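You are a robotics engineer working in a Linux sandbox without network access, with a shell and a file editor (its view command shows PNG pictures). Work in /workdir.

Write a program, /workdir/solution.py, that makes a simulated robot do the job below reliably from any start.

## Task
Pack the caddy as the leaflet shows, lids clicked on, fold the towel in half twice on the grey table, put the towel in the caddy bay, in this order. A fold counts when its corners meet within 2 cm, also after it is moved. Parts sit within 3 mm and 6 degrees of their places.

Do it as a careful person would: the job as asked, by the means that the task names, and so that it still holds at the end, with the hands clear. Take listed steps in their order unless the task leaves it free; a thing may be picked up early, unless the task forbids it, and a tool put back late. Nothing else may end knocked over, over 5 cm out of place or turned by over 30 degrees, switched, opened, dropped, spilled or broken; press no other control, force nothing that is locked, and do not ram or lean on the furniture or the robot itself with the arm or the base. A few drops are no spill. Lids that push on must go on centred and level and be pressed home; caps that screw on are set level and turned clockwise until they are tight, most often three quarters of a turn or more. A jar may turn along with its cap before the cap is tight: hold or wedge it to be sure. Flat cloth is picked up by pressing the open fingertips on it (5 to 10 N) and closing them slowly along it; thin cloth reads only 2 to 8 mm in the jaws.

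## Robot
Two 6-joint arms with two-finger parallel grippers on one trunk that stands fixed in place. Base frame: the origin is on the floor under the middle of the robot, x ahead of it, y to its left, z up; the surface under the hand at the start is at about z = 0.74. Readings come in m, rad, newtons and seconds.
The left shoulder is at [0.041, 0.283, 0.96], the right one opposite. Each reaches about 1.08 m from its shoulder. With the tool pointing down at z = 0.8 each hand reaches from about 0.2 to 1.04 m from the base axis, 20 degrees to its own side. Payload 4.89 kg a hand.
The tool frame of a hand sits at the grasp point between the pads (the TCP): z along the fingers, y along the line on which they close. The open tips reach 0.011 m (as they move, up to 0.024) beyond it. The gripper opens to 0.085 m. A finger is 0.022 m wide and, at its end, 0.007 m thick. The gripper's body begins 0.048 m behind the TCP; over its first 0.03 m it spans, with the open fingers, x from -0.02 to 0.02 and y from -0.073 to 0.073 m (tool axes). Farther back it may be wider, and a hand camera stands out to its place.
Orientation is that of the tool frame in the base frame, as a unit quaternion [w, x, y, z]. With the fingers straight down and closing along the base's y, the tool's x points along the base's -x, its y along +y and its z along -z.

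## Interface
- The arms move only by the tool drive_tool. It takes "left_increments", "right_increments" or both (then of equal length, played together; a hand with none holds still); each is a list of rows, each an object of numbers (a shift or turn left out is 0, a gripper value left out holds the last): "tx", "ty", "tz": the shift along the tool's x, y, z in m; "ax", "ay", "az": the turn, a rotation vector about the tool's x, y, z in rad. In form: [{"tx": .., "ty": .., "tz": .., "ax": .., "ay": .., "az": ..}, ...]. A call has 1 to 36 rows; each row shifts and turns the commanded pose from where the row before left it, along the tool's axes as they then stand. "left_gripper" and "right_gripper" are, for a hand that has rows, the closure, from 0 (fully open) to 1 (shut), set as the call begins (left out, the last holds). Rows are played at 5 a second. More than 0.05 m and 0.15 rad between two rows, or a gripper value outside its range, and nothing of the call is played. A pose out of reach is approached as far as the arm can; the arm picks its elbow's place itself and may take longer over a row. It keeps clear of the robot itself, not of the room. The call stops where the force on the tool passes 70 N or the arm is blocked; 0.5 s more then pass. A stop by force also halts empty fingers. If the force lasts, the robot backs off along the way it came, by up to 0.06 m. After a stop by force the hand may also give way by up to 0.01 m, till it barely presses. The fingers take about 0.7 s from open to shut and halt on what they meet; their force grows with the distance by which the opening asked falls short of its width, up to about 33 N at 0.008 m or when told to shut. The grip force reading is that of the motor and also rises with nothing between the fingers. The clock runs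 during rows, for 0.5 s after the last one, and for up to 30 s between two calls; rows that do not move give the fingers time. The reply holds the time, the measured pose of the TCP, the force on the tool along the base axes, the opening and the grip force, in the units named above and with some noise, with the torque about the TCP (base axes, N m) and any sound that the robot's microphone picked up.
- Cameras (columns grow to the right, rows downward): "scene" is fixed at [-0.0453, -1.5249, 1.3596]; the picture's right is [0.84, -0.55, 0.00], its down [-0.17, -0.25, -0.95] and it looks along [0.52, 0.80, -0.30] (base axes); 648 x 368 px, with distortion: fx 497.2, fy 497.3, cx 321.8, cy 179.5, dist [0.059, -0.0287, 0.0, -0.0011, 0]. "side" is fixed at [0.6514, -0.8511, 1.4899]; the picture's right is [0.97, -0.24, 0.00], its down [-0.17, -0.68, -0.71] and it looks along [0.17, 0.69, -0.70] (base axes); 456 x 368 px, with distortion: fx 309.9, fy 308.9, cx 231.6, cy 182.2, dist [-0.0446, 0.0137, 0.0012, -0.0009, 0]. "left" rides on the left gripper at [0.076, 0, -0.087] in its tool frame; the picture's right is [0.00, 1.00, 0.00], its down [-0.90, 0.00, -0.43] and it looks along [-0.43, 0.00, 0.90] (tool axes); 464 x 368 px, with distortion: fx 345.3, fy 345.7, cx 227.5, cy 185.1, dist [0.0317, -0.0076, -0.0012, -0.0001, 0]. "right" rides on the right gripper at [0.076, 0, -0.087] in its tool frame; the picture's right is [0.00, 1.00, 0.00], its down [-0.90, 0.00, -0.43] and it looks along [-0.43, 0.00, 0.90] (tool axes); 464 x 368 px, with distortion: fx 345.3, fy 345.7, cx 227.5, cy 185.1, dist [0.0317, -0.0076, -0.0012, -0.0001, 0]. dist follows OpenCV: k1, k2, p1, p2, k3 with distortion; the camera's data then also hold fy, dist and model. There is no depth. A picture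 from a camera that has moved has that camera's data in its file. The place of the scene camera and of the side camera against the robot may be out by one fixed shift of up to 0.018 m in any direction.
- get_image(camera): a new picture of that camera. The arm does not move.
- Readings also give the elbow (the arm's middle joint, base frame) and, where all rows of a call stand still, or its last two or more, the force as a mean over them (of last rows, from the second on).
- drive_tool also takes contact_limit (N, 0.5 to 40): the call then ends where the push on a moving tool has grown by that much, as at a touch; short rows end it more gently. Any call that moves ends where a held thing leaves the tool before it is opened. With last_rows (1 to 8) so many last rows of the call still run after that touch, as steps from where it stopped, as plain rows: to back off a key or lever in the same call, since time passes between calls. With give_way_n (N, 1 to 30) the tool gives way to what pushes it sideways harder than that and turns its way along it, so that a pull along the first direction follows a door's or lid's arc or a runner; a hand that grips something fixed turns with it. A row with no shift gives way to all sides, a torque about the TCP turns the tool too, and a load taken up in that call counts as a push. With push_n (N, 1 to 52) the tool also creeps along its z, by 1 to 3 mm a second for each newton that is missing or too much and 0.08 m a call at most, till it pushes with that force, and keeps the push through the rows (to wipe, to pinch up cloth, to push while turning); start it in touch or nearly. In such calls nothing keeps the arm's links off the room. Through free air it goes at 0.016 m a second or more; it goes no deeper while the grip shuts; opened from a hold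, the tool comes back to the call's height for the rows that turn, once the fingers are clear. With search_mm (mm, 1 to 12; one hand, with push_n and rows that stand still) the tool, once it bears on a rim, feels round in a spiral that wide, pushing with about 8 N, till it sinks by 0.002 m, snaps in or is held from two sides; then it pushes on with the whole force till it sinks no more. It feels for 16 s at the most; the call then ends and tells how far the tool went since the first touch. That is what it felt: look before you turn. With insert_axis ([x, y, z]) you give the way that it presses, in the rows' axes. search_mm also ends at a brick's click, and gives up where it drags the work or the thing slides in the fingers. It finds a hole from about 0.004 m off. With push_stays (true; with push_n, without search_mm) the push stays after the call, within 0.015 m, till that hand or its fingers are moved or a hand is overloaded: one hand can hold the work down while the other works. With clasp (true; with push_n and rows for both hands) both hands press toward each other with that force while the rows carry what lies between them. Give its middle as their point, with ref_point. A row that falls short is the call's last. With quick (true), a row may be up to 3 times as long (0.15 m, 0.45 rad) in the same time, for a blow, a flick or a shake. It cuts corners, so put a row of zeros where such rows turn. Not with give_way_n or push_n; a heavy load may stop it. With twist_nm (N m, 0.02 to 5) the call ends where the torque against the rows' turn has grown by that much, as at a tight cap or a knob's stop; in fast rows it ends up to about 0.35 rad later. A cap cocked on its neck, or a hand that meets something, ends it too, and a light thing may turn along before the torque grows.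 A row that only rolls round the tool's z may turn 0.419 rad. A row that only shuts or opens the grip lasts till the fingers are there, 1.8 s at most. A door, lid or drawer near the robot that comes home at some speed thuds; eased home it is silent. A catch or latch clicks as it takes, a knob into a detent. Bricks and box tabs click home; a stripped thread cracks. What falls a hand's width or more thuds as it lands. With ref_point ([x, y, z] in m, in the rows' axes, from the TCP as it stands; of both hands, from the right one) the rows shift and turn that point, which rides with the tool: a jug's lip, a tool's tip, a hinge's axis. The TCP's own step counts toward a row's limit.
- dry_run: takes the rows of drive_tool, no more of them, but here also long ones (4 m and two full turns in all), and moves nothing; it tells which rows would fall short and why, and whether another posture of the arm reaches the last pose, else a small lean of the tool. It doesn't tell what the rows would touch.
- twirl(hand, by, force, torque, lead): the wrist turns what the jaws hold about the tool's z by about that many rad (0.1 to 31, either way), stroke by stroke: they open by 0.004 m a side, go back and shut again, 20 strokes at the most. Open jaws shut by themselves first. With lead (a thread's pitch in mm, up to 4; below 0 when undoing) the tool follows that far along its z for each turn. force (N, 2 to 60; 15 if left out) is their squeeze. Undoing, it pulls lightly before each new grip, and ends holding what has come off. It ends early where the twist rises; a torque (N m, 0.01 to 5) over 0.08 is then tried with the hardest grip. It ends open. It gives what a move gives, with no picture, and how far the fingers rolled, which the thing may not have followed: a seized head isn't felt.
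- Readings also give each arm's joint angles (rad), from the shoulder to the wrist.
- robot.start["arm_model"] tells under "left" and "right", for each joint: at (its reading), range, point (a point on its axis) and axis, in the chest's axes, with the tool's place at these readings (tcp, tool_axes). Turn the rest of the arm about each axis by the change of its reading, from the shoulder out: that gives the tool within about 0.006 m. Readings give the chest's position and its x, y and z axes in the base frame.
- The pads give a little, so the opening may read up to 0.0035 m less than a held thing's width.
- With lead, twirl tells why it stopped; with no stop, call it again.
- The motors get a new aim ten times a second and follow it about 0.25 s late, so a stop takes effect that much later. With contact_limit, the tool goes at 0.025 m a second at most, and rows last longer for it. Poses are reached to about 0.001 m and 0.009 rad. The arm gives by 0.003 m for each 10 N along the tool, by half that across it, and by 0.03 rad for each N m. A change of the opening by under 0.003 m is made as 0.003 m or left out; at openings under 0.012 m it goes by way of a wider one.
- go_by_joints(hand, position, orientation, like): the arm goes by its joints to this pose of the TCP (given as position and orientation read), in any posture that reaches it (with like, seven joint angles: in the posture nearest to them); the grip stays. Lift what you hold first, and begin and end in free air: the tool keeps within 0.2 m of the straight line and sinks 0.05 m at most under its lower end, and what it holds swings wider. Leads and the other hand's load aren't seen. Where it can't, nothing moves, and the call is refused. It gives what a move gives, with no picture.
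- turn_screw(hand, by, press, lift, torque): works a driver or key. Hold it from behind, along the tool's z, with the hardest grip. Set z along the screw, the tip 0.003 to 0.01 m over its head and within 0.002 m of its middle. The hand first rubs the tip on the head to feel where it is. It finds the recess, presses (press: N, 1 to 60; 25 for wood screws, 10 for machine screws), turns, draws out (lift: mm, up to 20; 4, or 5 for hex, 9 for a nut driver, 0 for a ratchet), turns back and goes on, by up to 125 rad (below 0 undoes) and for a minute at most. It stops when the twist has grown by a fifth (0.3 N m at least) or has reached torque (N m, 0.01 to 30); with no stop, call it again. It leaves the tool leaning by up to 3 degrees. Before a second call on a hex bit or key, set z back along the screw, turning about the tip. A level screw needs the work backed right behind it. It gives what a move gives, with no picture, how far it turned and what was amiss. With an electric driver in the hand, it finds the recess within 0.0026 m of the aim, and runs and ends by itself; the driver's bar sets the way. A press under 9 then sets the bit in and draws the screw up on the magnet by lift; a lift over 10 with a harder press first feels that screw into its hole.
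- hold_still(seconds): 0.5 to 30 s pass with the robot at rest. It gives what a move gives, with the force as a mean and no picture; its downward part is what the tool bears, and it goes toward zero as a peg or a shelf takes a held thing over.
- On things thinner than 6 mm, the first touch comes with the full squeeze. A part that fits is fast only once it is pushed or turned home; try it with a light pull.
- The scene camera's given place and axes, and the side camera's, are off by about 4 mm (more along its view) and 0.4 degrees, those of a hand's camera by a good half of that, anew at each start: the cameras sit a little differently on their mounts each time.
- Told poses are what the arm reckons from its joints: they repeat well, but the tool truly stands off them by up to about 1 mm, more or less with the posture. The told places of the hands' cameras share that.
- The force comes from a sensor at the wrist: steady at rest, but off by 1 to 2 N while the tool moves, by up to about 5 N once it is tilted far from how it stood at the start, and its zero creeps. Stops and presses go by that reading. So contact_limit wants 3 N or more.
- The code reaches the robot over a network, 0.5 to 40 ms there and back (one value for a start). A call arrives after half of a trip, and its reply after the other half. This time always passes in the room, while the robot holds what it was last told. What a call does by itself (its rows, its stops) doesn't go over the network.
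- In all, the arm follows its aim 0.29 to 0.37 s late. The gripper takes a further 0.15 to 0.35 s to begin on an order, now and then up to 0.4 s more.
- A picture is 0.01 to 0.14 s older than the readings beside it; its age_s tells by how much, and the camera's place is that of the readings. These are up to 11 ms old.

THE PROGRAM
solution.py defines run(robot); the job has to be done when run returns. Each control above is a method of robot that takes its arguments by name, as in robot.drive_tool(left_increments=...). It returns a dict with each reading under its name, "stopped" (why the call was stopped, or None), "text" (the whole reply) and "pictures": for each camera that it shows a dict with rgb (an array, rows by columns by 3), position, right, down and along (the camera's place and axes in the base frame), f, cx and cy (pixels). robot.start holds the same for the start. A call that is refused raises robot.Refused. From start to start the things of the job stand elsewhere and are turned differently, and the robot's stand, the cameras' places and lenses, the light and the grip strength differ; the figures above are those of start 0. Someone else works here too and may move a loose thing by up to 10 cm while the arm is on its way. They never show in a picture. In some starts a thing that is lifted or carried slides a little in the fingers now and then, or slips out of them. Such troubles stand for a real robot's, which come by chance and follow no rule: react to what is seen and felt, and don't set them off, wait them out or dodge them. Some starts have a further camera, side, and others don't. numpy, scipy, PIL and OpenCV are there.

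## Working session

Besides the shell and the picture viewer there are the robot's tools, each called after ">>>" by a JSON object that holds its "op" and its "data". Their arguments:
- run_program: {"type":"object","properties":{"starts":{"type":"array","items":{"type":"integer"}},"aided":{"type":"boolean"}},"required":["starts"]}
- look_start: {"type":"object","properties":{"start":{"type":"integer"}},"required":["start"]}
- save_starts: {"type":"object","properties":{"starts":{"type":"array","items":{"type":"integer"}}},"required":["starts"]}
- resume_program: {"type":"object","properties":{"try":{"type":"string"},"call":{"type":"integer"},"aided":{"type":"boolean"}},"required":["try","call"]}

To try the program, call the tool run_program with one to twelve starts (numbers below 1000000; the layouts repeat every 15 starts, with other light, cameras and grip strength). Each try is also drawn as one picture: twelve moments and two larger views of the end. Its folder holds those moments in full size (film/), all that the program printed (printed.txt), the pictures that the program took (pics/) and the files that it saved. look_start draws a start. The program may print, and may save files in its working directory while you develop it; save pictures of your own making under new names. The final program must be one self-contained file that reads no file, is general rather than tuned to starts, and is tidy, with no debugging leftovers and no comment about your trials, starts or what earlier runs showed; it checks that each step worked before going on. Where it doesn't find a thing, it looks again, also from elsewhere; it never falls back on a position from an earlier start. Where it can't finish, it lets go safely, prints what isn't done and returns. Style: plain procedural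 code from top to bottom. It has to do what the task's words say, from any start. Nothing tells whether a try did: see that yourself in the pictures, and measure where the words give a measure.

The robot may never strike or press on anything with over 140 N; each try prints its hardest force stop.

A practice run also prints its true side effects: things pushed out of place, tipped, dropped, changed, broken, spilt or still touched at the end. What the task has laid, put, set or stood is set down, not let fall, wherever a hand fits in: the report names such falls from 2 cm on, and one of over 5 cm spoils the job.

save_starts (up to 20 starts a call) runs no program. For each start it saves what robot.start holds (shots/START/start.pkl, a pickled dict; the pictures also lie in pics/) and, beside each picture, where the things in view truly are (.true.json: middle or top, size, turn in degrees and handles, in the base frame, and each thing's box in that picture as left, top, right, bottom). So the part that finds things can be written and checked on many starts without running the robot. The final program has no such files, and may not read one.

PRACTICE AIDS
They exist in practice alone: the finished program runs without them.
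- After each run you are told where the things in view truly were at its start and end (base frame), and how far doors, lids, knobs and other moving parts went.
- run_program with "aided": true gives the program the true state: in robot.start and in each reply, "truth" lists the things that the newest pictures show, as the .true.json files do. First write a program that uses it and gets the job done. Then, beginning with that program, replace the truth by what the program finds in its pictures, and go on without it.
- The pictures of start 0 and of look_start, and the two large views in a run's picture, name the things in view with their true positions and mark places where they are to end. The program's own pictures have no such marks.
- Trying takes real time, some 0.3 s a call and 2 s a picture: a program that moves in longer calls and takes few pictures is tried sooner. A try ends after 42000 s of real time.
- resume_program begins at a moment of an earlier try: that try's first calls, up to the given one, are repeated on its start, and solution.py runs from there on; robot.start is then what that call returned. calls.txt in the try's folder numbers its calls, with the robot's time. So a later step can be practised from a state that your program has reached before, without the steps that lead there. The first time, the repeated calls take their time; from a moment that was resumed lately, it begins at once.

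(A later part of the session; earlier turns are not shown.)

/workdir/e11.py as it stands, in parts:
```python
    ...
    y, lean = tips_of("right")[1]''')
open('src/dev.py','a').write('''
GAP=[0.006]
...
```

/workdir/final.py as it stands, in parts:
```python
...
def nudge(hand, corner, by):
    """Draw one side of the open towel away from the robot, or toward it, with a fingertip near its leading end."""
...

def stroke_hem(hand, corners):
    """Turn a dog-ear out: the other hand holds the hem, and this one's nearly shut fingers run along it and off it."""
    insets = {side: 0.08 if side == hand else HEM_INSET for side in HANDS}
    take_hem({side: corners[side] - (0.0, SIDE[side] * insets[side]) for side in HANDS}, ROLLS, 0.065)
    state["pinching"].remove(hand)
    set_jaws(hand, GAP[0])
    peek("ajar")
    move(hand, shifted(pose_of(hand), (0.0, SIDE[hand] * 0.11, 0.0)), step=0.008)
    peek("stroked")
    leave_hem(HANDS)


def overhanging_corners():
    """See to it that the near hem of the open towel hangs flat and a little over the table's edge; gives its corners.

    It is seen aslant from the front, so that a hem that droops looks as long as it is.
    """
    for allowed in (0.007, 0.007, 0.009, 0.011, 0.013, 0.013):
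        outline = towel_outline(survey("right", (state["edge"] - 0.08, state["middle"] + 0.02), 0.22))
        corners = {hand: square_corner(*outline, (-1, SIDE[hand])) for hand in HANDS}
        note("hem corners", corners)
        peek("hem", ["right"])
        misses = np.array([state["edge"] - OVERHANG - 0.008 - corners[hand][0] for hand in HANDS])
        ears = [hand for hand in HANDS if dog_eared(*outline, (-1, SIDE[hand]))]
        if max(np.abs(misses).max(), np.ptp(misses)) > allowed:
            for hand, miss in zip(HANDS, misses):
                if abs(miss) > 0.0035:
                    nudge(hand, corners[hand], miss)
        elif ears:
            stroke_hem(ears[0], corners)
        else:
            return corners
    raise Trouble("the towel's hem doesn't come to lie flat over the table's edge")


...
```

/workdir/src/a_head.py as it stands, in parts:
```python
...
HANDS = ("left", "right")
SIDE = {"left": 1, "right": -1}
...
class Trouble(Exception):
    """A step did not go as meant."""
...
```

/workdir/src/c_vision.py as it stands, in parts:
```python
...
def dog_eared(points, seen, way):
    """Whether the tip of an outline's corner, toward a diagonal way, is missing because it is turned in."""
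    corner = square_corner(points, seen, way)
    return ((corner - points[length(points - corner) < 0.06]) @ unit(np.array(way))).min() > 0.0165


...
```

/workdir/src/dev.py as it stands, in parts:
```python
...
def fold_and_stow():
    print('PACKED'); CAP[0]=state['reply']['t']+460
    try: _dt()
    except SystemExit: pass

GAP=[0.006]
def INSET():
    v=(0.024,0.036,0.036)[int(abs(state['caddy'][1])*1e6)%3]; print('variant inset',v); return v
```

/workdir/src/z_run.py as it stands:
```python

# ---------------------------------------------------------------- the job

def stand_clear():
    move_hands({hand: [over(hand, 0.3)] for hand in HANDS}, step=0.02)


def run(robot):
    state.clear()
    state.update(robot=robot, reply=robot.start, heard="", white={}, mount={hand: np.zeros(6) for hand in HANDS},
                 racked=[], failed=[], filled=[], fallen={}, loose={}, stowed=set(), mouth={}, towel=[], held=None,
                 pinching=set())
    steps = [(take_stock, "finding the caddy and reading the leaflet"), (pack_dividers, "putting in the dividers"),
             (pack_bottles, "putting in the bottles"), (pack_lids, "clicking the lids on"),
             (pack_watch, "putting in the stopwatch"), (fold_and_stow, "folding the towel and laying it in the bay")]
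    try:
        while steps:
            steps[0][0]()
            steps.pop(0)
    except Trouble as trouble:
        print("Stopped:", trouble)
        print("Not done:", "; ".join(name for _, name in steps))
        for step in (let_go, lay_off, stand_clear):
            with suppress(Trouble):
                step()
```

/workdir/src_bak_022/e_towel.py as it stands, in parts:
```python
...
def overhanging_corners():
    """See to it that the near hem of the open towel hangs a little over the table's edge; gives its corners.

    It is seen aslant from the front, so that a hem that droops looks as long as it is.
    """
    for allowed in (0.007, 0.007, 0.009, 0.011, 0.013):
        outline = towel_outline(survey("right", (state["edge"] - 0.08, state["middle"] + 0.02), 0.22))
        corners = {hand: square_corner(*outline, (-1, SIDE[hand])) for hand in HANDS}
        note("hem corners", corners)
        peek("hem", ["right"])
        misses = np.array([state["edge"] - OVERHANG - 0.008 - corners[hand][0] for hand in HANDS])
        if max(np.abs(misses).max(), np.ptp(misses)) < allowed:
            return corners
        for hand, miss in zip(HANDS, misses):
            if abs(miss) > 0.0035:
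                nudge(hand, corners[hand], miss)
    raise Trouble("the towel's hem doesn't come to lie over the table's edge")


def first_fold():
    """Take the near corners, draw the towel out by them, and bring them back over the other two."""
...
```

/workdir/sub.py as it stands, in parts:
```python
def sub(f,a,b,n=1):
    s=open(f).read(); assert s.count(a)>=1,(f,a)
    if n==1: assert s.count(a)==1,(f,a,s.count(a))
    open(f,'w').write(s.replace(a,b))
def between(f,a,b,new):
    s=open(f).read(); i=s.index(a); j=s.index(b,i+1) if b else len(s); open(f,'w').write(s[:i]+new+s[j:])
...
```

```bash
cd /workdir; sed -n 331,626p src/d_pack.py
```

```text
            cost = (abs(tilt) + 10 * abs(yaw - outward) + 100 * (not direct) + 2000 * max(0.0, 0.016 - spare)
                    + 3000 * max(0.0, 0.015 - room) + 40000 * max(0.0, 0.004 - room))
            plans.append((cost, hand, yaw, tilt * DEGREE, direct))
    return min(plans, default=(np.inf, None, 0.0, 0.0, False))


def sight(view, thing):
    """A thing's place from close by, or None if it isn't about where it was."""
    place = state["loose"][thing]
    if thing == WATCH:
        fitted, _, share = fit([view], display_shape(ground(place)), "light", place, (12, 6, 2.5))
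        found = find_watch(view, ground(place))
        return found if share < 0.7 or found is not None and length((found - fitted)[:2]) < 0.03 else fitted
    fitted, _, share = fit([view], round_part(thing[0], ground(place)), thing[1], place, (24, 10, 4, 2.5),
                           "xy" if view["hand"] == "right" else "xyz")
    return fitted if share > 0.22 else find_round([view], *thing)


def take_hold(hand, thing, lie, grasp, opening, width):
    """Come up to a thing from close by and grip it."""
    move(hand, backed(grasp, 0.035), opening=opening)
    if feel(hand, grasp, 5.0, 0.005) and length((pose_of(hand) - grasp)[:3]) > 0.003:
        move(hand, backed(grasp, 0.045))
        raise Trouble(f"the fingers met something at the {name_of(thing)}")
    settle(hand, grasp)
    set_jaws(hand, width - 0.008)
    if not grips(hand, width):
        set_jaws(hand, opening)
        move(hand, backed(grasp, 0.045))
        raise Trouble(f"missed the {name_of(thing)}")
    grip = in_tool(grasp, lie)
    corners = lying_points(grip, corners_of(thing[0]))
    load = np.vstack([corners, (corners + grip[:3, 3]) / 2])[::1 + (len(corners) > 20)]
    state["held"] = {"hand": hand, "thing": thing, "width": width, "opening": opening, "grip": grip, "tilt": tilt_in(grip),
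                     "load": np.c_[load, np.full(len(load), 0.003)]}


def upright_lie(thing, place):
    return lie_of(Rotation.from_euler("z", place[2]).as_matrix(), (*place[:2], ground(place) + MIDDLE[thing[0]]))


def close_on(hand, thing, place, yaw, tilt, opening=None):
    """Grip a thing that stands at a place."""
    grasp, usual, width = grasp_for(thing, place, yaw, tilt)
    take_hold(hand, thing, upright_lie(thing, place), grasp, opening or usual, width)
    state["held"]["turn"] = wrapped(yaw - place[2])


def make_way(hand):
    """Take the other hand out of this one's way."""
    other = HANDS[hand == "left"]
    if length((pose_of(other) - overview_pose(other))[:3]) > 0.01:
        travel(other, overview_pose(other))


def pick(thing):
    """Grasp a thing; True if it can go into the caddy in that grip."""
    for _ in range(4):
        _, hand, yaw, tilt, direct = plan_grasp(thing)
        if hand is None:
            raise Trouble(f"the {name_of(thing)} is out of reach")
        make_way(hand)
        travel(hand, backed(grasp_for(thing, state["loose"][thing], yaw, tilt)[0], 0.045), opening=0.08, rest=1)
        place = sight(look(hand), thing)
        if place is None:
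            raise Trouble(f"the {name_of(thing)} isn't where it was seen")
        change, state["loose"][thing] = place - state["loose"][thing], place
        if length(change[:2]) < 0.012 and abs(wrapped(change[2])) < 0.15:
            close_on(hand, thing, place, yaw + wrapped(change[2]), tilt)
            return direct
    raise Trouble(f"the {name_of(thing)} doesn't stay in place")


def release(opening=None):
    held, state["held"] = state["held"], None
    set_jaws(held["hand"], opening or held["opening"])
    state["loose"].pop(held["thing"], None)
    state["fallen"].pop(held["thing"], None)


def lowering(thing, grip, opening):
    """The pose that sets a gripped thing on the table at the origin, as nearly upright as the hand can lean there.

    A divider is laid flat. Also gives the angle by which the thing is still off.
    """
    up = POINTING_DOWN @ (grip[:3, 1] * np.copysign(1, -grip[2, 1]) if thing == DIVIDER else grip[:3, 2])
    needed = np.arctan2(length(up[:2]), up[2])
    balls, corners = hand_balls(opening), lying_points(grip, corners_of(thing[0]))
    for lean in np.arange(min(needed, 70 * DEGREE), -1e-6, -4 * DEGREE):
        pose = np.array([0.0, 0.0, 0.0, *(lean * unit(up[:2])), 0.0])
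        axes = tool_axes(pose)
        lows = balls[:, :3] @ axes[2] - balls[:, 3]
        lowest = min((corners @ axes[2]).min(), lows[-8:].min())
        if lows[:-8].min() > lowest + 0.002:
            break
    return shifted(pose, (*(-axes[:2] @ grip[:3, 3]), TABLE - lowest)), needed - lean


def free_places(thing, lie, flat):
    """Places to set down a thing that has this lie at heading zero, those with the most room first.

    A flat divider goes to the table's edge with its top standing out, where it can be taken by its faces.
    """
    hand = state["held"]["hand"]
    here, turns = pose_of(hand), np.array([0, 30, -30, 60, -60, 90, -90, 120, -120]) * DEGREE
    spots = plan_grid((0.78, state["rack"][1] + 0.15), 0.1, 0.45, 0.01).reshape(-1, 2)
    if thing == DIVIDER and flat:
        spots = np.array([(state["edge"] + 0.008, y) for y in np.arange(-0.02, 0.2, 0.01)])
        yaw = np.clip(wrapped(np.pi - bearing(lie[:, 2]) - 0.5) + 0.5, -170 * DEGREE, 170 * DEGREE)
    room = np.minimum(beside(obstacles(thing), spots).min(1), 0.085)
    cost = 0.05 * (length(spots - state["caddy"][:2]) + np.abs(length(spots - here[:2]) - 0.08)) - room
    for spot in spots[np.argsort(cost)[:400]]:
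        outward = outward_yaw(hand, spot)
        for turned in [yaw] if thing == DIVIDER and flat else [here[5] + outward - outward_yaw(hand, here), *(outward + turns)]:
            yield np.array([*spot, np.clip(turned, -170 * DEGREE, 170 * DEGREE)])


def put_down():
    """Set what a hand holds on a free spot where the right hand can take it again."""
    hand, thing, grip, opening = (state["held"][key] for key in ("hand", "thing", "grip", "opening"))
    blocks, (low, off) = obstacles(thing), lowering(thing, grip, opening)
    lie = lie_of(tool_axes(low), low[:3]) @ grip
    blocks[:, 6] += 0.014
    for place in free_places(thing, lie, off < 0.1):
        pose = np.array([*placed(place, low[:3]), *placed((0.0, 0.0, place[2]), low[3:5]), place[2]])
        pose = raised(pose, ground(place) - TABLE)
        if (spare_reach("right", pose_at((*place[:2], lie[2, 3] + 0.1))) > 0.025
                and min(spare_reach(hand, raised(pose, up)) for up in (0.0, 0.1)) > 0.01
                and min(clearance(blocks, hand, backed(pose, back), opening) for back in (0.0, 0.05)) > 0.001):
            break
    else:
        raise Trouble("no free spot on the table")
    carry(raised(pose, 0.012))
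    feel(hand, raised(pose, -0.015), 4.0)
    doubtful = thing in state["fallen"]
    release()
    state["fallen" if doubtful else "loose"][thing] = np.array([*place[:2], wrapped(place[2] + bearing(lie[:, 0])) * (thing == WATCH)])
    move(hand, backed(pose_of(hand), 0.05), step=0.02)


def fetch(thing):
    """End with the thing in the right hand, in a grip that suits the caddy."""
    for _ in range(3):
        if pick(thing):
            return
        put_down()
    raise Trouble(f"no good grip on the {name_of(thing)}")


# ---------------------------------------------------------------- bottles, lids and stopwatch

def bottle_offset(view, colour):
    """How far a bottle stands from the middle of its compartment."""
    shape = bottle_shape(CADDY_FLOOR)[-4:]
    if ("lid", colour) in state["stowed"]:
        shape = bottle_shape(CADDY_FLOOR)[7:-2] + lid_shape(LID_SEAT)
    place, _, share = fit([view], shape, colour, compartment(colour), (14, 5, 2.5), "xy")
    note("bottle off", colour, relative(compartment(colour), place), share)
    return relative(compartment(colour), place) * (share > 0.25)


def shift_bottle(colour, off, aim, yaw, tilt):
    """Slide a bottle that stands off the middle of its compartment to where it is aimed."""
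    thing = ("bottle", colour)
    close_on("right", thing, compartment(colour, off), yaw, tilt, 0.062 if ("lid", colour) in state["stowed"] else 0.056)
    goal = grasp_for(thing, compartment(colour, aim), yaw, tilt)[0]
    move("right", raised(pose_of("right"), 0.0015), raised(goal, 0.0015), rest=1)
    settle("right", raised(goal, 0.0015))
    feel("right", raised(goal, -0.004), 4.0, 0.002)
    release()
    move("right", backed(goal, 0.045), rest=1)


def stow_bottle(colour):
    thing = ("bottle", colour)
    fetch(thing)
    tilt = state["held"]["tilt"]

    def standing(above=0.0):
        return raised(grasp_for(thing, compartment(colour), state["caddy"][2], tilt)[0], above)

    carry(standing(0.088))
    track_caddy(look("right"))
    move("right", standing(0.086))
    feel("right", standing(-0.008), 4.0, 0.005)
    note("bottle short", pose_of("right")[2] - standing()[2], reading("right", "force"))
    if pose_of("right")[2] > standing(0.015)[2]:
        move("right", standing(0.088), step=0.02)
        raise Trouble("the bottle doesn't go into its compartment")
    release(0.054)
    state["stowed"].add(thing)
    move("right", backed(standing(), 0.045), rest=1)
    off = state["mouth"][colour] = bottle_offset(look("right"), colour)
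    if length(off) > 0.0022:
        shift_bottle(colour, off, -0.3 * off, state["caddy"][2], tilt)
        state["mouth"][colour] = bottle_offset(look("right"), colour)


def centre_bottles():
    """Measure the closed bottles against the caddy, and slide those that have strayed to the middle."""
    aims = {}
    for last in (False, False, False, True):
        view = view_from(above_caddy())
        track_caddy(view)
        offsets = {colour: bottle_offset(view, colour) for colour in COLOURS}
        strayed = [colour for colour in COLOURS if length(offsets[colour]) > 0.0017]
        if last or not strayed:
            return
        for colour in strayed:
            aims[colour] = aims[colour] - 0.7 * offsets[colour] if colour in aims else np.zeros(2)
            yaw = state["caddy"][2] - np.pi / 2
            move("right", raised(grasp_for(("bottle", colour), compartment(colour), yaw, 0.0)[0], 0.07))
            shift_bottle(colour, offsets[colour], aims[colour], yaw, 0.0)


def press_lid(mouth):
    """Press a lid home with a fingertip on either side of its spout."""
    top = tips_at((*mouth[:2], LID_SEAT + LID_HEIGHT), mouth[2], 0.0, 0.024)
    move("right", raised(top, 0.01))
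    set_jaws("right", 0.024)
    feel("right", raised(top, -0.006), 5.0, 0.002)
    note("lid top", pose_of("right")[2] - top[2], reading("right", "force"))
    for push in (25, 40, 52, 52):
        if "snap" not in state["heard"]:
            wait(["right"], 8, push_n=push)
            note("lid press", push, pose_of("right")[2] - top[2], reading("right", "force"))
    home = "snap" in state["heard"] or pose_of("right")[2] < top[2] + 0.0008
    follow({"right": [raised(top, 0.03)]}, openings={"right": 0.03})
    move("right", raised(top, 0.035))
    return home


def click_lid(colour):
    thing = ("lid", colour)
    fetch(thing)

    def on_bottle(above=0.0):
        mouth = compartment(colour, state["mouth"][colour])
        return raised(grasp_for(thing, mouth, mouth[2], 0.0)[0], BOTTLE_HEIGHT + above)

    carry(on_bottle(0.02))
    track_caddy(look("right"))
    move("right", on_bottle(0.008), rest=1)
    settle("right", on_bottle(0.008))
    state["heard"] = ""
    feel("right", on_bottle(-0.018), 6.0, 0.002)
    note("lid touch", pose_of("right")[2] - on_bottle()[2], reading("right", "force"))
    wait(["right"], 6, push_n=16)
    note("lid push", pose_of("right")[2] - on_bottle()[2], reading("right", "force"))
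    if not on_bottle(-0.022)[2] < pose_of("right")[2] < on_bottle(-0.005)[2]:
        move("right", on_bottle(0.02), step=0.01)
        raise Trouble("the lid doesn't go onto its bottle")
    release(0.054)
    state["stowed"].add(thing)
    if "snap" not in state["heard"] and not press_lid(compartment(colour, state["mouth"][colour])):
        print("Not done: no click from the", name_of(thing))


def stow_watch():
    fetch(WATCH)
    turn = state["held"]["turn"]

    def pocket(aside=0.0):
        return np.array([*placed(state["caddy"], np.add(POCKET, (0.0, aside))), state["caddy"][2]])

    def lying(above=0.0, aside=0.0):
        return raised(grasp_for(WATCH, pocket(aside), pocket()[2] + turn, 0.0)[0], above)

    carry(lying(0.05, -0.006))
    meant, foot = pocket(-0.006), CADDY_FLOOR + pose_of("right")[2] - lying()[2]
    place, _, share = fit([look("right")], display_shape(foot), "light", meant, (12, 6, 2.5))
    note("watch in hand", place - meant, share)
    off = np.array([*(meant - place)[:2], 0.0, 0.0, 0.0, meant[2] - place[2]]) * (share > 0.6)
    if not feel("right", lying(0.016, -0.006) + off, 4.0):
        for aside in (0.0, -0.0015, 0.0015):
            move("right", lying(0.016, aside) + off, rest=1)
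            settle("right", lying(0.016, aside) + off)
            feel("right", lying(-0.006, aside) + off, 4.0, 0.003)
            note("watch short", aside, pose_of("right")[2] - lying()[2], reading("right", "force"))
            if pose_of("right")[2] < lying(0.004)[2]:
                break
    if pose_of("right")[2] > lying(0.006)[2]:
        move("right", lying(0.05, -0.006), step=0.02)
        raise Trouble("the stopwatch doesn't go into its pocket")
    release()
    move("right", lying(0.06), rest=1)
    state["loose"][WATCH] = pocket()
    place = sight(look("right"), WATCH)
    track_caddy(view_from(above_caddy()))
    note("watch off", None if place is None else place - pocket())
    if place is None or length((place - pocket())[:2]) > 0.0025 or abs(wrapped(place[2] - pocket()[2])) > 5 * DEGREE:
        state["fallen"][WATCH] = pocket()
        raise Trouble("the stopwatch doesn't lie right in its pocket")
    state["stowed"].add(WATCH)
```

```bash
cd /workdir; cat src/d2_rescue.py src/d3_steps.py
```

```text
# ---------------------------------------------------------------- finding what has fallen

def ridges_of(kind):
    """Points along the edges of a thing's hull, each with the normals of the two faces that meet there."""
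    hull, ridges = ConvexHull(corners_of(kind)), []
    spacing = np.ptp(hull.points, axis=0).max() / 6
    for face, (corners, neighbours) in enumerate(zip(hull.simplices, hull.neighbors)):
        for k, other in enumerate(neighbours):
            normals = hull.equations[[face, other], :3]
            if face < other and normals[0] @ normals[1] < 0.999:
                a, b = hull.points[np.delete(corners, k)]
                count = int(length(b - a) / spacing + 0.6)
                ridges += [(a + (b - a) * (step + 0.5) / count, *normals) for step in range(count)]
    return np.moveaxis(np.array(ridges), 1, 0)


def looks_like(view, thing):
    """The masks of what surely has a thing's colour, and of what may have it."""
    if thing[1] in COLOURS:
        return painted(view, thing[1]), painted(view, thing[1], True)
    _, saturation, value = cv2.split(view["hsv"])
    plain = (saturation < 0.25) & (view["clear"] > 0)
    light = value / np.percentile(value[plain], 60)
    if thing == DIVIDER:
        return plain & (light > 1.2), plain & (light > 0.45)
    return plain & (light < 0.6), (light < 0.92) & (painted(view, "blue") == 0)


def past_known(view):
    """The view without the bottles and dividers that are known to stand in it."""
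    divider = corners_of("divider") * (1.04, 1.8, 1.03) + (0.0, 0.0, CADDY_FLOOR + DIVIDER_HEIGHT / 2)
    return past(past_bottles(view), [placed(place, divider) for place in state["racked"] + filled_slots()])


def outline_match(views, ridges, lies, blur):
    """For each lie, the share of the outline that has the thing's colour inside and another one outside."""
    points, *normals = ridges
    scores, counts = np.zeros((2, len(lies)))
    for view in views:
        eyes = ((camera(view)[0] - lies[:, :3, 3])[:, None] @ lies[:, :3, :3])[:, 0]
        first, second = (eyes @ normal.T - (points * normal).sum(1) for normal in normals)
        which, ridge = np.nonzero(first * second < 0)
        outward = unit(normals[0][ridge] * np.abs(second[which, ridge, None]) + normals[1][ridge] * np.abs(first[which, ridge, None]))
        sides = []
        for way in (-blur, blur):
            spots = np.einsum("nij,nj->ni", lies[which, :3, :3], points[ridge] + way * outward) + lies[which, :3, 3]
            columns, rows = np.clip(project(view, spots) + 0.5, 0, np.subtract(view["size"], 1)).astype(int).T
            sides.append(view["looks"][rows, columns])
        inner, outer = sides
        match = inner[:, 3] * np.maximum(np.tanh(length(inner[:, :3] - outer[:, :3]) / 0.3) * (1 - 0.3 * outer[:, 3]), 0.1)
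        shown = inner[:, 4] * outer[:, 4]
        scores += np.bincount(which, match * shown + 0.03 * (1 - shown), len(lies))
        counts += np.bincount(which, shown + 0.1 * (1 - shown), len(lies))
    return scores / counts


def likely_middles(views, thing, around, reach, random):
    """Points around a spot of the table, drawn where the views agree on a thing's colour and nothing known stands."""
    grid = table_grid(0.008).reshape(-1, 2)
    grid = grid[(length(grid - around[:2]) < reach) & ~under_leaflet(grid) & (grid[:, 0] > state["edge"])]
    blocks = obstacles(thing)
    tops = np.where(beside(blocks, grid) < 0.045, blocks[:, 6], TABLE).max(1)
    tops += corners_of(thing[0]).max() + 0.005
    points = np.concatenate([np.c_[grid, np.full(len(grid), z)][z < tops] for z in TABLE + np.arange(0.002, 0.2, 0.01)])
    points = points[np.all((beside(blocks, points) > 0.006) | (points[:, 2:] > blocks[:, 6]), axis=1)]
    votes, shown = np.zeros((2, len(points)))
    for view in views:
        columns, rows = np.clip(project(view, points), 0, np.subtract(view["size"], 1)).astype(int).T
        pixels = np.moveaxis(np.indices(view["size"]), 0, -1).swapaxes(0, 1)
        clear = view["clear"] * ~under_leaflet(on_level(view, pixels, TABLE), 0.004)
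        near = disc_mean(looks_like(view, thing)[0] * clear, 12)
        votes += (np.minimum(6 * near, 0.9 + 0.1 * near) * clear)[rows, columns]
        shown += clear[rows, columns]
    weights = (votes / (shown + 0.7)) ** 12 + 1e-30
    return random.choice(points, 30000, p=weights / weights.sum())


def top_signs(views, thing, lie):
    """How plainly the views show what marks a thing's top: a spout, a display or two bevelled corners."""
    if thing[0] == "bottle":
        return 0.0
    marks = {"lid": [(0.0, 0.0, 0.011)], "divider": [(-0.027, 0.0, 0.033), (0.027, 0.0, 0.033)],
             "stopwatch": [(DISPLAY_X + x, y, 0.01) for x in (-0.006, 0.006) for y in (-0.01, 0.0, 0.01)]}[thing[0]]
    signs = 0.0
    for view in views:
        facing = unit(camera(view)[0] - lie[:3, 3]) @ lie[:3, :3]
        looks = sample(view["looks"], project(view, lying_points(lie, np.array([(0.0, 0.0, 0.0), *marks]))))
        if thing == DIVIDER:
            signs += abs(facing[1]) * (np.minimum(length(looks[1:, :3] - looks[0, :3]), 0.4) - 0.2) @ looks[1:, 4]
        elif facing[2] > 0.2:
            signs += 0.6 - looks[1:, 3].mean()
    return signs


def best_lie(views, thing, around, reach):
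    """Search for the lie whose outline fits the views best; gives it and how well it fits."""
    random, ridges = np.random.default_rng(0), ridges_of(thing[0])
    views = [past_known(view) for view in views]
    for view in views:
        colours = np.log(cv2.GaussianBlur(view["rgb"], (0, 0), 0.8) + 8)
        view["looks"] = np.dstack([colours, looks_like(view, thing)[1], view["clear"]]).astype(np.float32)

    def scores_of(lies, blur):
        free = (lies[:, 2, :3] @ corners_of(thing[0]).T).min(1) + lies[:, 2, 3] > TABLE - 0.002 - blur
        return free * np.concatenate([outline_match(views, ridges, part, blur) for part in np.array_split(lies, len(lies) // 1000 + 1)])

    middles = likely_middles(views, thing, around, reach, random)
    lies = lie_of(Rotation.from_quat(random.normal(size=(len(middles), 4))).as_matrix(), middles)
    scores = scores_of(lies, 0.007)
    for count, blur in ((400, 0.006), (150, 0.0045), (60, 0.003), (20, 0.002), (6, 0.0015), (3, 0.0012)):
        lies = lies[np.argsort(-scores)[:count]]
        if count <= 20:
            lies = np.array([max(lie, lie @ UPSIDE_DOWN, key=lambda way: top_signs(views, thing, way)) for lie in lies])
        tries = max(10, 1200 // count)
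        for _ in range(5):
            trials = np.repeat(lies, tries, 0)
            sizes = blur * (np.arange(len(trials)) % tries > 0)[:, None] * random.uniform(0.2, 1.0, (len(trials), 1))
            turns, shifts = random.normal(size=(2, len(trials), 3)) * sizes
            trials = lie_of(Rotation.from_rotvec(35 * turns).as_matrix() @ trials[:, :3, :3], trials[:, :3, 3] + shifts)
            table = scores_of(trials, blur).reshape(count, tries)
            lies, scores = trials[np.arange(count) * tries + table.argmax(1)], table.max(1)
    return lies[np.argmax(scores)], scores.max()


def at_rest(thing, lie):
    """A lie put flat or on the ground if it nearly is, and for a round thing with its y axis level."""
    lie, corners = lie.copy(), corners_of(thing[0])
    thin = np.argmin(corners.max(0))
    if thing[0] != "bottle" and lie[2, 3] < ground(lie[:, 3]) + corners[:, thin].max() + 0.006:
        lie[:3, :3] = Rotation.align_vectors((0.0, 0.0, lie[2, thin]), lie[:3, thin])[0].as_matrix() @ lie[:3, :3]
    elif thing[0] in ("bottle", "lid"):
        lie[:3, 1] = unit(np.cross((0.0, 0.0, 1.0), lie[:3, 2]))
        lie[:3, 0] = np.cross(lie[:3, 1], lie[:3, 2])
    gap = lying_points(lie, corners)[:, 2].min() - ground(lie[:, 3])
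    lie[2, 3] -= gap * (gap < 0.006)
    return lie


def seen_upright(views, thing, lie):
    """The place of a bottle or the stopwatch if it is also seen to stand as usual about where its lie is."""
    places = []
    if thing[0] == "bottle":
        places = [find_round(views, *thing)]
    elif thing == WATCH and lie[2, 3] < ground(lie[:, 3]) + WATCH_HEIGHT:
        places = [find_watch(view, ground(lie[:, 3])) for view in views[1::2]]
    return next((place for place in places if place is not None and length(place[:2] - lie[:2, 3]) < 0.008), None)


def find_fallen(thing):
    """How a thing lies, seen from five sides: where it was lost, or else where the lookouts show it."""
    point = state["fallen"].setdefault(thing, state["loose"].get(thing))
    state["loose"].pop(thing, None)
    make_way("right")
    for _ in range(4):
        if point is None:
            reach = {"divider": 0.2, "stopwatch": 0.35}.get(thing[0], 1.0)
            point = best_lie([view_from(pose) for pose in lookouts()[1:5]], thing, slot(0.0), reach)[0][:3, 3]
        sides = [tips_at((*point[:2], TABLE + 0.03), yaw * DEGREE, tilt * DEGREE, FULL_OPENING)
                 for yaw, tilt in ((-90, 20), (-60, -10), (0, 22), (60, -10), (90, 20))]
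        views = [view_from(backed(pose, 0.21)) for pose in sides]
        lie, score = best_lie(views, thing, point, 0.12)
        place = seen_upright(views, thing, lie)
        if place is not None:
            return upright_lie(thing, place)
        note("lie", thing, round(score, 2), lie[:3, 3], "axes", lie[:3, 2], lie[:3, 1])
        if score > 0.54 and length(lie[:2, 3] - point[:2]) < 0.05:
            state["fallen"][thing] = lie[:3, 3]
            return at_rest(thing, lie)
        point = lie[:3, 3] if score > 0.54 else None
    state["fallen"][thing] = None
    raise Trouble(f"can't find the {name_of(thing)}")


# ---------------------------------------------------------------- picking up what has fallen

def holds_on(kind):
    """Where the fingers can close on a thing: a point, a line and a width in its own frame, and the tips' depth."""
    x, y, z = np.eye(3)
    around = [np.array([*heading(angle * DEGREE), 0.0]) for angle in range(10, 180, 20)]
    if kind == "bottle":
        heights = ((0.066, NECK), (0.038, 0.056), (0.015, 0.052), (-0.015, 0.056), (-0.05, 0.056))
        return [(height * z, line, width, 0.008) for height, width in heights for line in around]
    if kind == "lid":
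        return [(0 * z, line, LID_WIDTH, depth) for line in around for depth in (0.009, 0.004)]
    if kind == "stopwatch":
        holds = [(0.008 * x, y, WATCH_WIDTH), (0 * x, z, WATCH_HEIGHT), (0 * x, x, WATCH_LENGTH)]
        return [(*hold, depth) for hold in holds for depth in (0.007, 0.002)]
    return [((DIVIDER_HEIGHT / 2 - DIVIDER_GRIP) * z, y, 0.003, 0.0), (0 * z, y, 0.003, -0.016), (0 * z, y, 0.003, -0.026),
            (-0.005 * z, x, 0.063, 0.0015), (0 * z, z, DIVIDER_HEIGHT, 0.0015)]


def grasps_on(thing, lie):
    """The poses, openings and widths that grip a lying thing with the fingers off the ground and the palm off it."""
    half = np.abs(corners_of(thing[0])).max(0)
    for point, line, width, depth in holds_on(thing[0]):
        opening, first = min(width + 0.014, FULL_OPENING), unit(np.cross(line, (0.0, 0.0, 1.0) if line[2] == 0 else (1.0, 0.0, 0.0)))
        ways = Rotation.from_rotvec(np.outer(np.arange(0, 360, 10) * DEGREE, line)).apply(first)
        for way in ways[(ways @ lie[2, :3] < 0.1) & (ways @ point < 0.008 * (length(point) < 0.01) + 1e-6)]:
            for closing in (line, -line):
                axes = lie[:3, :3] @ np.array([np.cross(closing, way), closing, way]).T
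                pose = pose_from(lying_points(lie, point + (depth - tip_reach(width)) * way), axes)
                balls = hand_balls(width)
                points = pose[:3] + balls[:, :3] @ axes.T
                apart = length(np.maximum(np.abs((points - lie[:3, 3]) @ lie[:3, :3]) - half, 0.0)) - balls[:, 3]
                sunk = 0.0035 - off_table(points[-8:] - (0, 0, ground(pose) - TABLE)).min()
                if apart[:6].min() > 0 and sunk < 0.0025:
                    yield raised(pose, max(sunk, 0.0)), opening, width


def fits_slot(hand, grip, width):
    """Whether a divider can go into the row in this grip."""
    tips = lying_points(np.linalg.inv(grip), np.array([0.0, 0.0, tip_reach(width)]))
    return (hand == "right" and width < 0.01 and length(tips - (0.0, 0.0, DIVIDER_HEIGHT / 2 - DIVIDER_GRIP)) < 0.0005
            and -11 * DEGREE < tilt_in(grip) < 41 * DEGREE)


def free_grasps(thing, grasps):
    """Those grasps for which a hand has the reach and the room, each with that hand and what it has to spare."""
    blocks = obstacles(thing)
    for pose, opening, width in grasps:
        for hand in ["right"] if thing == DIVIDER else HANDS:
            spare = min(spare_reach(hand, way) for way in (pose, backed(pose, 0.045), raised(pose, 0.05)))
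            if spare > 0.005 and abs(pose[5]) < 170 * DEGREE:
                room = min(clearance(blocks, hand, backed(pose, back), opening) for back in (0.0, 0.025, 0.05))
                if room > 0.0005:
                    yield hand, pose, opening, width, spare, room


def plan_rescue(thing, lie):
    """The hand, pose, opening and width of the free grasp that brings a fallen thing nearest to upright, or None."""
    plans = []
    for hand, pose, opening, width, spare, room in free_grasps(thing, grasps_on(thing, lie)):
        grip, tilt = in_tool(pose, lie), length(pose[3:5])
        direct = thing == DIVIDER and fits_slot(hand, grip, width)
        if direct or tilt < 70 * DEGREE:
            low, off = lowering(thing, grip, opening)
            topples = max(0.0, off - (3 if thing[0] == "bottle" else 45) * DEGREE)
            turns = abs(tilt_in(grip)) - 4.0 if direct else off + 4 * topples + length(low[3:5])
            cost = (turns + tilt + 0.25 * abs(pose[5] - outward_yaw(hand, pose)) + 0.2 * (hand == "left")
                    + 40 * max(0.0, 0.016 - spare) + 80 * max(0.0, 0.01 - room) + 0.5 * (width > 0.0635)
                    + 30 * (thing[0] != "bottle") * (grip[2, 3] - tip_reach(width))
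                    + sum(length(pose - failed) < 0.3 for failed in state["failed"]))
            plans.append((cost, hand, pose, opening, width))
    return min(plans, key=lambda plan: plan[0])[1:] if plans else None


def plan_drag(thing, lie):
    """The shortest free way along the ground to where a thing can be gripped; else a way toward open space."""
    blocks, corners = obstacles(thing), lying_points(lie, corners_of(thing[0]))
    grasps = [grasp for grasp in grasps_on(thing, lie) if length(grasp[0][3:5]) < 25 * DEGREE]
    grasps, ways = grasps[::len(grasps) // 16 + 1], []
    for far, angle in product((0.02, 0.04, 0.06, 0.09, 0.12), range(0, 360, 20)):
        shift = np.array([*(far * heading(angle * DEGREE)), 0.0])
        gaps = np.array([beside(blocks, corners + share * shift).min(1) for share in np.linspace(0.0, 1.0, 9)])
        if gaps[1:].min() > min(gaps[0].min(), 0.0) - 0.002 and (corners + shift)[:, 0].min() > state["edge"]:
            rooms = [grasp[-1] for grasp in free_grasps(thing, [(shifted(pose, shift), *rest) for pose, *rest in grasps])]
            if max(rooms, default=0.0) > 0.005:
                return shift
            ways.append((np.minimum(gaps[-1], 0.03).mean() - 0.1 * abs(lie[0, 3] + shift[0] - 0.78), shift))
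    return max(ways, key=lambda way: way[0], default=(0.0, np.array([-0.02, 0.0, 0.0])))[1]


def drag(thing, lie):
    """Slide a thing that can't be gripped where it lies, with the shut fingers on its top."""
    blocks, shift, hand = obstacles(thing), plan_drag(thing, lie), "right" if lie[1, 3] < 0.1 else "left"
    poses = [cloth_pose(hand, lie[:, 3], lie[2, 3] - TABLE, yaw * DEGREE, opening=0.0) for yaw in range(-90, 91, 30)]
    pose = max(poses, key=lambda pose: min(clearance(blocks, hand, shifted(raised(pose, 0.01), way), 0.0)
                                           for way in (0 * shift, shift)))
    make_way(hand)
    travel(hand, raised(pose, 0.08), opening=0.0, rest=3)
    if feel(hand, raised(pose, -0.004), 4.0):
        follow({hand: [shifted(pose_of(hand), shift)]}, step=0.005, push_n=4)
        state["fallen"][thing] = lie[:3, 3] + shift


def seize(thing, lie, plan):
    hand, grasp, opening, width = plan
    note("seize", plan, "off", lowering(thing, in_tool(grasp, lie), opening))
    make_way(hand)
    state["failed"].append(grasp)
    travel(hand, backed(grasp, 0.045), opening=opening, rest=1)
    take_hold(hand, thing, lie, grasp, opening, width)
    state["failed"].clear()


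def stand_up(thing):
    """Find a bottle, a lid or the stopwatch, however it lies, and see to it that it stands upright."""
    for _ in range(5):
        lie = find_fallen(thing)
        if lie[2, 2] > np.cos(8 * DEGREE) and lie[2, 3] < ground(lie[:, 3]) + MIDDLE[thing[0]] + 0.005:
            del state["fallen"][thing]
            state["loose"][thing] = np.array([*lie[:2, 3], bearing(lie[:, 0]) * (thing == WATCH)])
            return
        plan = plan_rescue(thing, lie)
        if plan:
            seize(thing, lie, plan)
            put_down()
        else:
            drag(thing, lie)
    raise Trouble(f"can't stand the {name_of(thing)} up")


def straightened(lie):
    """A leaning divider's lie once the fingers have swung it toward plumb about its upper edge."""
    corners, normal = lying_points(lie, corners_of("divider")), lie[:3, 1]
    top = corners[corners[:, 2] > corners[:, 2].max() - 0.01].mean(0)
    turn = Rotation.from_rotvec(np.clip(np.arcsin(normal[2]), -0.4, 0.4) * unit(np.cross((0.0, 0.0, 1.0), normal)))
    return lie_of(turn.as_matrix() @ lie[:3, :3], top + turn.apply(lie[:3, 3] - top))


def recover_divider():
    """Take a stray divider so that it can go into the row; False if those in the rack have to go first."""
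    if not state["loose"]:
        locate([])
    for _ in range(6):
        lie = find_fallen(DIVIDER)
        plan = plan_rescue(DIVIDER, lie)
        if not plan and abs(lie[2, 1]) < 0.7:
            lie = straightened(lie)
            plan = plan_rescue(DIVIDER, lie)
        if plan:
            seize(DIVIDER, lie, plan)
            if fits_slot(*(state["held"][key] for key in ("hand", "grip", "width"))):
                return True
            put_down()
        elif state["racked"]:
            return False
        else:
            drag(DIVIDER, lie)
    raise Trouble("can't get a good grip on a stray divider")


# ---------------------------------------------------------------- packing

def insert_divider(y):
    """Fill the slot at this y of the caddy's row."""
    state["racked"] = racked_dividers()
    if len(state["racked"] + state["filled"]) < 3 and DIVIDER not in state["fallen"]:
        state["rack"] = search_for("rack", find_rack)
        state["racked"] = racked_dividers()
    while True:
        stray = len(state["racked"] + state["filled"]) < 3 and recover_divider()
        if stray or pick_divider(state["racked"].pop(0)):
            break
    if stray:
        carry(holding_divider(slot(y), 0.088))
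    move("right", holding_divider(slot(y), 0.088), holding_divider(slot(y), 0.072), step=0.025, rest=1)
    track_caddy(look("right"))
    if (lower_divider(slot(y), ROW_TOP) > 0.0015 or stray) and not press_divider(slot(y)):
        state["fallen"][DIVIDER] = slot(y)
        raise Trouble("the divider doesn't go home")
    state["filled"].append(y)


def stow_next(things):
    """Stow one of the things: one that has fallen, or else the one that is easiest to grasp."""
    things = [thing for thing in things if thing not in state["stowed"]]
    fallen = [thing for thing in things if thing in state["fallen"]]
    seen = [] if fallen or not things else locate(things)
    if things and not seen:
        seen = (fallen or things)[:1]
        stand_up(seen[0])
    if seen:
        kind, colour = min(seen, key=lambda thing: plan_grasp(thing)[0])
        if kind == "bottle":
            stow_bottle(colour)
        elif kind == "lid":
            click_lid(colour)
        else:
            stow_watch()


def let_go():
    """Put whatever a hand holds down in a safe place."""
    held = state["held"]
    try:
        if held and "groove" in held:
            move("right", at_height(pose_of("right"), holding_divider(held["groove"], 0.088)[2]),
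                 within_reach("right", holding_divider(held["groove"], 0.088), 0.004), step=0.025)
            lower_divider(held["groove"], RACK_TOP)
        elif held and held["thing"] in state["stowed"]:
            release()
        elif held:
            put_down()
    except Trouble:
        if state["held"]:
            feel(held["hand"], at_height(pose_of(held["hand"]), TABLE + 0.02), 4.0)
            release()
            state["fallen"][held["thing"]] = tips_of(held["hand"])


def attempt(step, *arguments, tries=5):
    for _ in range(tries):
        try:
            return step(*arguments)
        except Trouble as trouble:
            print("Trying again:", trouble)
            let_go()
            travel("left", overview_pose("left"))
            refind_caddy()
    raise Trouble("gave up after several tries")


def take_stock():
    """Find the caddy and the rack, and read the order of the bottles off the leaflet."""
    move_hands({hand: [at_height(pose_of(hand), 1.1), overview_pose(hand)] for hand in HANDS},
               openings=dict.fromkeys(HANDS, FULL_OPENING))
    state["caddy"] = search_for("caddy", find_caddy)
    attempt(calibrate)
    behind = pose_at((*placed(state["caddy"], (0.12, 0.02)), 1.05), 0.0, 15 * DEGREE)
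    state["rack"] = search_for("rack", find_rack, [behind])
    reading_pose = pose_at((*placed(state["rack"], (-0.08, -0.06)), 1.03), 0.0, 30 * DEGREE)
    state["order"] = search_for("plan on the leaflet", read_leaflet,
                                [reading_pose, shifted(reading_pose, (0.04, -0.06, 0.0))])
    state["leaflet"] = search_for("leaflet", find_leaflet, [reading_pose, behind])


def pack_dividers():
    for y in (-PITCH, 0.0, PITCH):
        attempt(insert_divider, y)
    state["racked"] = []


def pack_bottles():
    for _ in BOTTLES:
        attempt(stow_next, BOTTLES)


def pack_lids():
    for _ in LIDS:
        attempt(stow_next, LIDS)
    attempt(centre_bottles)


def pack_watch():
    attempt(stow_next, [WATCH])
```

```bash
cd /workdir; cat > e1.py <<'EOF'
from sub import *
between(T,'def stroke_hem','def overhanging_corners','')
sub(T,'''        ears = [hand for hand in HANDS if dog_eared(*outline, (-1, SIDE[hand]))]
        if max(np.abs(misses).max(), np.ptp(misses)) > allowed:
            for hand, miss in zip(HANDS, misses):
                if abs(miss) > 0.0035:
                    nudge(hand, corners[hand], miss)
        elif ears:
            stroke_hem(ears[0], corners)
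        else:
            return corners
    raise Trouble("the towel's hem doesn't come to lie flat over the table's edge")
''','''        if max(np.abs(misses).max(), np.ptp(misses)) < allowed:
            if any(dog_eared(*outline, (-1, SIDE[hand])) for hand in HANDS):
                raise Trouble("a corner of the towel is turned in")
            return corners
        for hand, miss in zip(HANDS, misses):
            if abs(miss) > 0.0035:
                nudge(hand, corners[hand], miss)
    raise Trouble("the towel's hem doesn't come to lie over the table's edge")
''')
sub('src/dev.py','GAP=[0.006]\n','')
sub('src/dev.py',"['t']+460","['t']+900")
EOF
python3 e1.py
cat > build.sh <<'EOF'
#!/bin/bash
cd /workdir
cat src/a_head.py src/b_motion.py src/c_vision.py src/d_pack.py src/d2_rescue.py src/d3_steps.py src/e_towel.py src/z_run.py > noted.py
grep -vE '^\s*(note|peek)\(' noted.py > final.py
cat noted.py src/dev.py $@ > solution.py
python3 -m py_compile solution.py final.py
EOF
./build.sh; awk 'length>120 {print FILENAME": "FNR": "$0}' src/[a-e]*_*.py src/z_run.py | grep -vE ':\s+(note|peek)\(' ; grep -n "final" *.py | head -20
```

```text
src/a_head.py: 200:     twist = max(np.arccos(np.clip(tool_axes(pose)[:, 0] @ unit(middle - last), -1, 1)), abs(pose[5] - outward_yaw(hand, last)))
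src/c_vision.py: 359:         if not (0.028 < max(sides) < 0.042 and 0.011 < min(sides) < 0.024) or clear[length(grid - middle) < 0.035].mean() < 0.9:
src/c_vision.py: 407:         place, _, share = fit([view], divider_shape(CADDY_FLOOR), "light", (*placed(rack, grid[row, column]), angles[k]),
src/c_vision.py: 419:     return grid, cv2.morphologyEx((cloth > 0.5).astype(np.uint8), cv2.MORPH_OPEN, np.ones((3, 3), np.uint8)), clear > 0.99
src/c_vision.py: 455:         ways = np.array([axes[0] * np.sign(axes[0] @ (side.mean(0) - points[k])) for side, (_, _, axes) in zip(sides, lines)])
src/c_vision.py: 460:                         "crooked": max(spread[1] for _, spread, _ in lines) / np.sqrt(span) + length(tip - points[k]) / 5})
src/c_vision.py: 487:         lines = np.abs(np.median(2 * profile[:, 3:-3] - profile[:, :-6] - profile[:, 6:], axis=0)) * inside[:, :-6].min(0)
src/d2_rescue.py: 43:         outward = unit(normals[0][ridge] * np.abs(second[which, ridge, None]) + normals[1][ridge] * np.abs(first[which, ridge, None]))
src/d2_rescue.py: 50:         match = inner[:, 3] * np.maximum(np.tanh(length(inner[:, :3] - outer[:, :3]) / 0.3) * (1 - 0.3 * outer[:, 3]), 0.1)
src/d2_rescue.py: 105:         return free * np.concatenate([outline_match(views, ridges, part, blur) for part in np.array_split(lies, len(lies) // 1000 + 1)])
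src/d2_rescue.py: 188:     return [((DIVIDER_HEIGHT / 2 - DIVIDER_GRIP) * z, y, 0.003, 0.0), (0 * z, y, 0.003, -0.016), (0 * z, y, 0.003, -0.026),
src/d2_rescue.py: 196:         opening, first = min(width + 0.014, FULL_OPENING), unit(np.cross(line, (0.0, 0.0, 1.0) if line[2] == 0 else (1.0, 0.0, 0.0)))
src/d2_rescue.py: 256:             rooms = [grasp[-1] for grasp in free_grasps(thing, [(shifted(pose, shift), *rest) for pose, *rest in grasps])]
src/d_pack.py: 137:         (0.66, -0.08, 1.15, 35, 10), (0.92, -0.45, 1.05, -90, 0), (0.92, -0.45, 1.05, 90, 0), (0.6, -0.35, 1.25, 0, -10))]
src/d_pack.py: 330:             direct = hand == "right" and (0 <= tilt <= 40 if thing[0] == "bottle" else tilt == 0 and width != WATCH_WIDTH)
src/d_pack.py: 364:     state["held"] = {"hand": hand, "thing": thing, "width": width, "opening": opening, "grip": grip, "tilt": tilt_in(grip),
src/d_pack.py: 444:         for turned in [yaw] if thing == DIVIDER and flat else [here[5] + outward - outward_yaw(hand, here), *(outward + turns)]:
src/d_pack.py: 467:     state["fallen" if doubtful else "loose"][thing] = np.array([*place[:2], wrapped(place[2] + bearing(lie[:, 0])) * (thing == WATCH)])
src/d_pack.py: 495:     close_on("right", thing, compartment(colour, off), yaw, tilt, 0.062 if ("lid", colour) in state["stowed"] else 0.056)
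src/e_towel.py: 186:     return abs(corner["angle"] - 88 * DEGREE) / 3 + 150 * corner["crooked"] + 10 * (corner["tip"][0] < state["edge"] + 0.008)
src/e_towel.py: 195:     haul({"left": [cloth_pose("left", (0.7, y - 0.16), DIAGONAL - 0.05, 0.0), cloth_pose("left", (0.72, y - 0.07), DIAGONAL - 0.08, 0.0),
src/e_towel.py: 313:         if max(np.abs(misses).max(), np.ptp(misses)) < allowed and abs(left[1] - right[1] - TOWEL_WIDTH - 0.003) < 0.014:
src/e_towel.py: 363:              "right": cloth_pose("right", far_right - depth * away + (bite - 0.005) * leftward, 0.024, pose_of("right")[5],
src/e_towel.py: 391:         return cloth_pose("right", placed(caddy, (TOWEL_WIDTH / 4 - 0.005 - inset, along)), height, caddy[2], share * lean)
fake.py:4:src=open('/workdir/final.py').read()
off.py:3:exec(open('/workdir/final.py').read())
solution.py:2425:    finally: print('wall',_time.time()-t)
```

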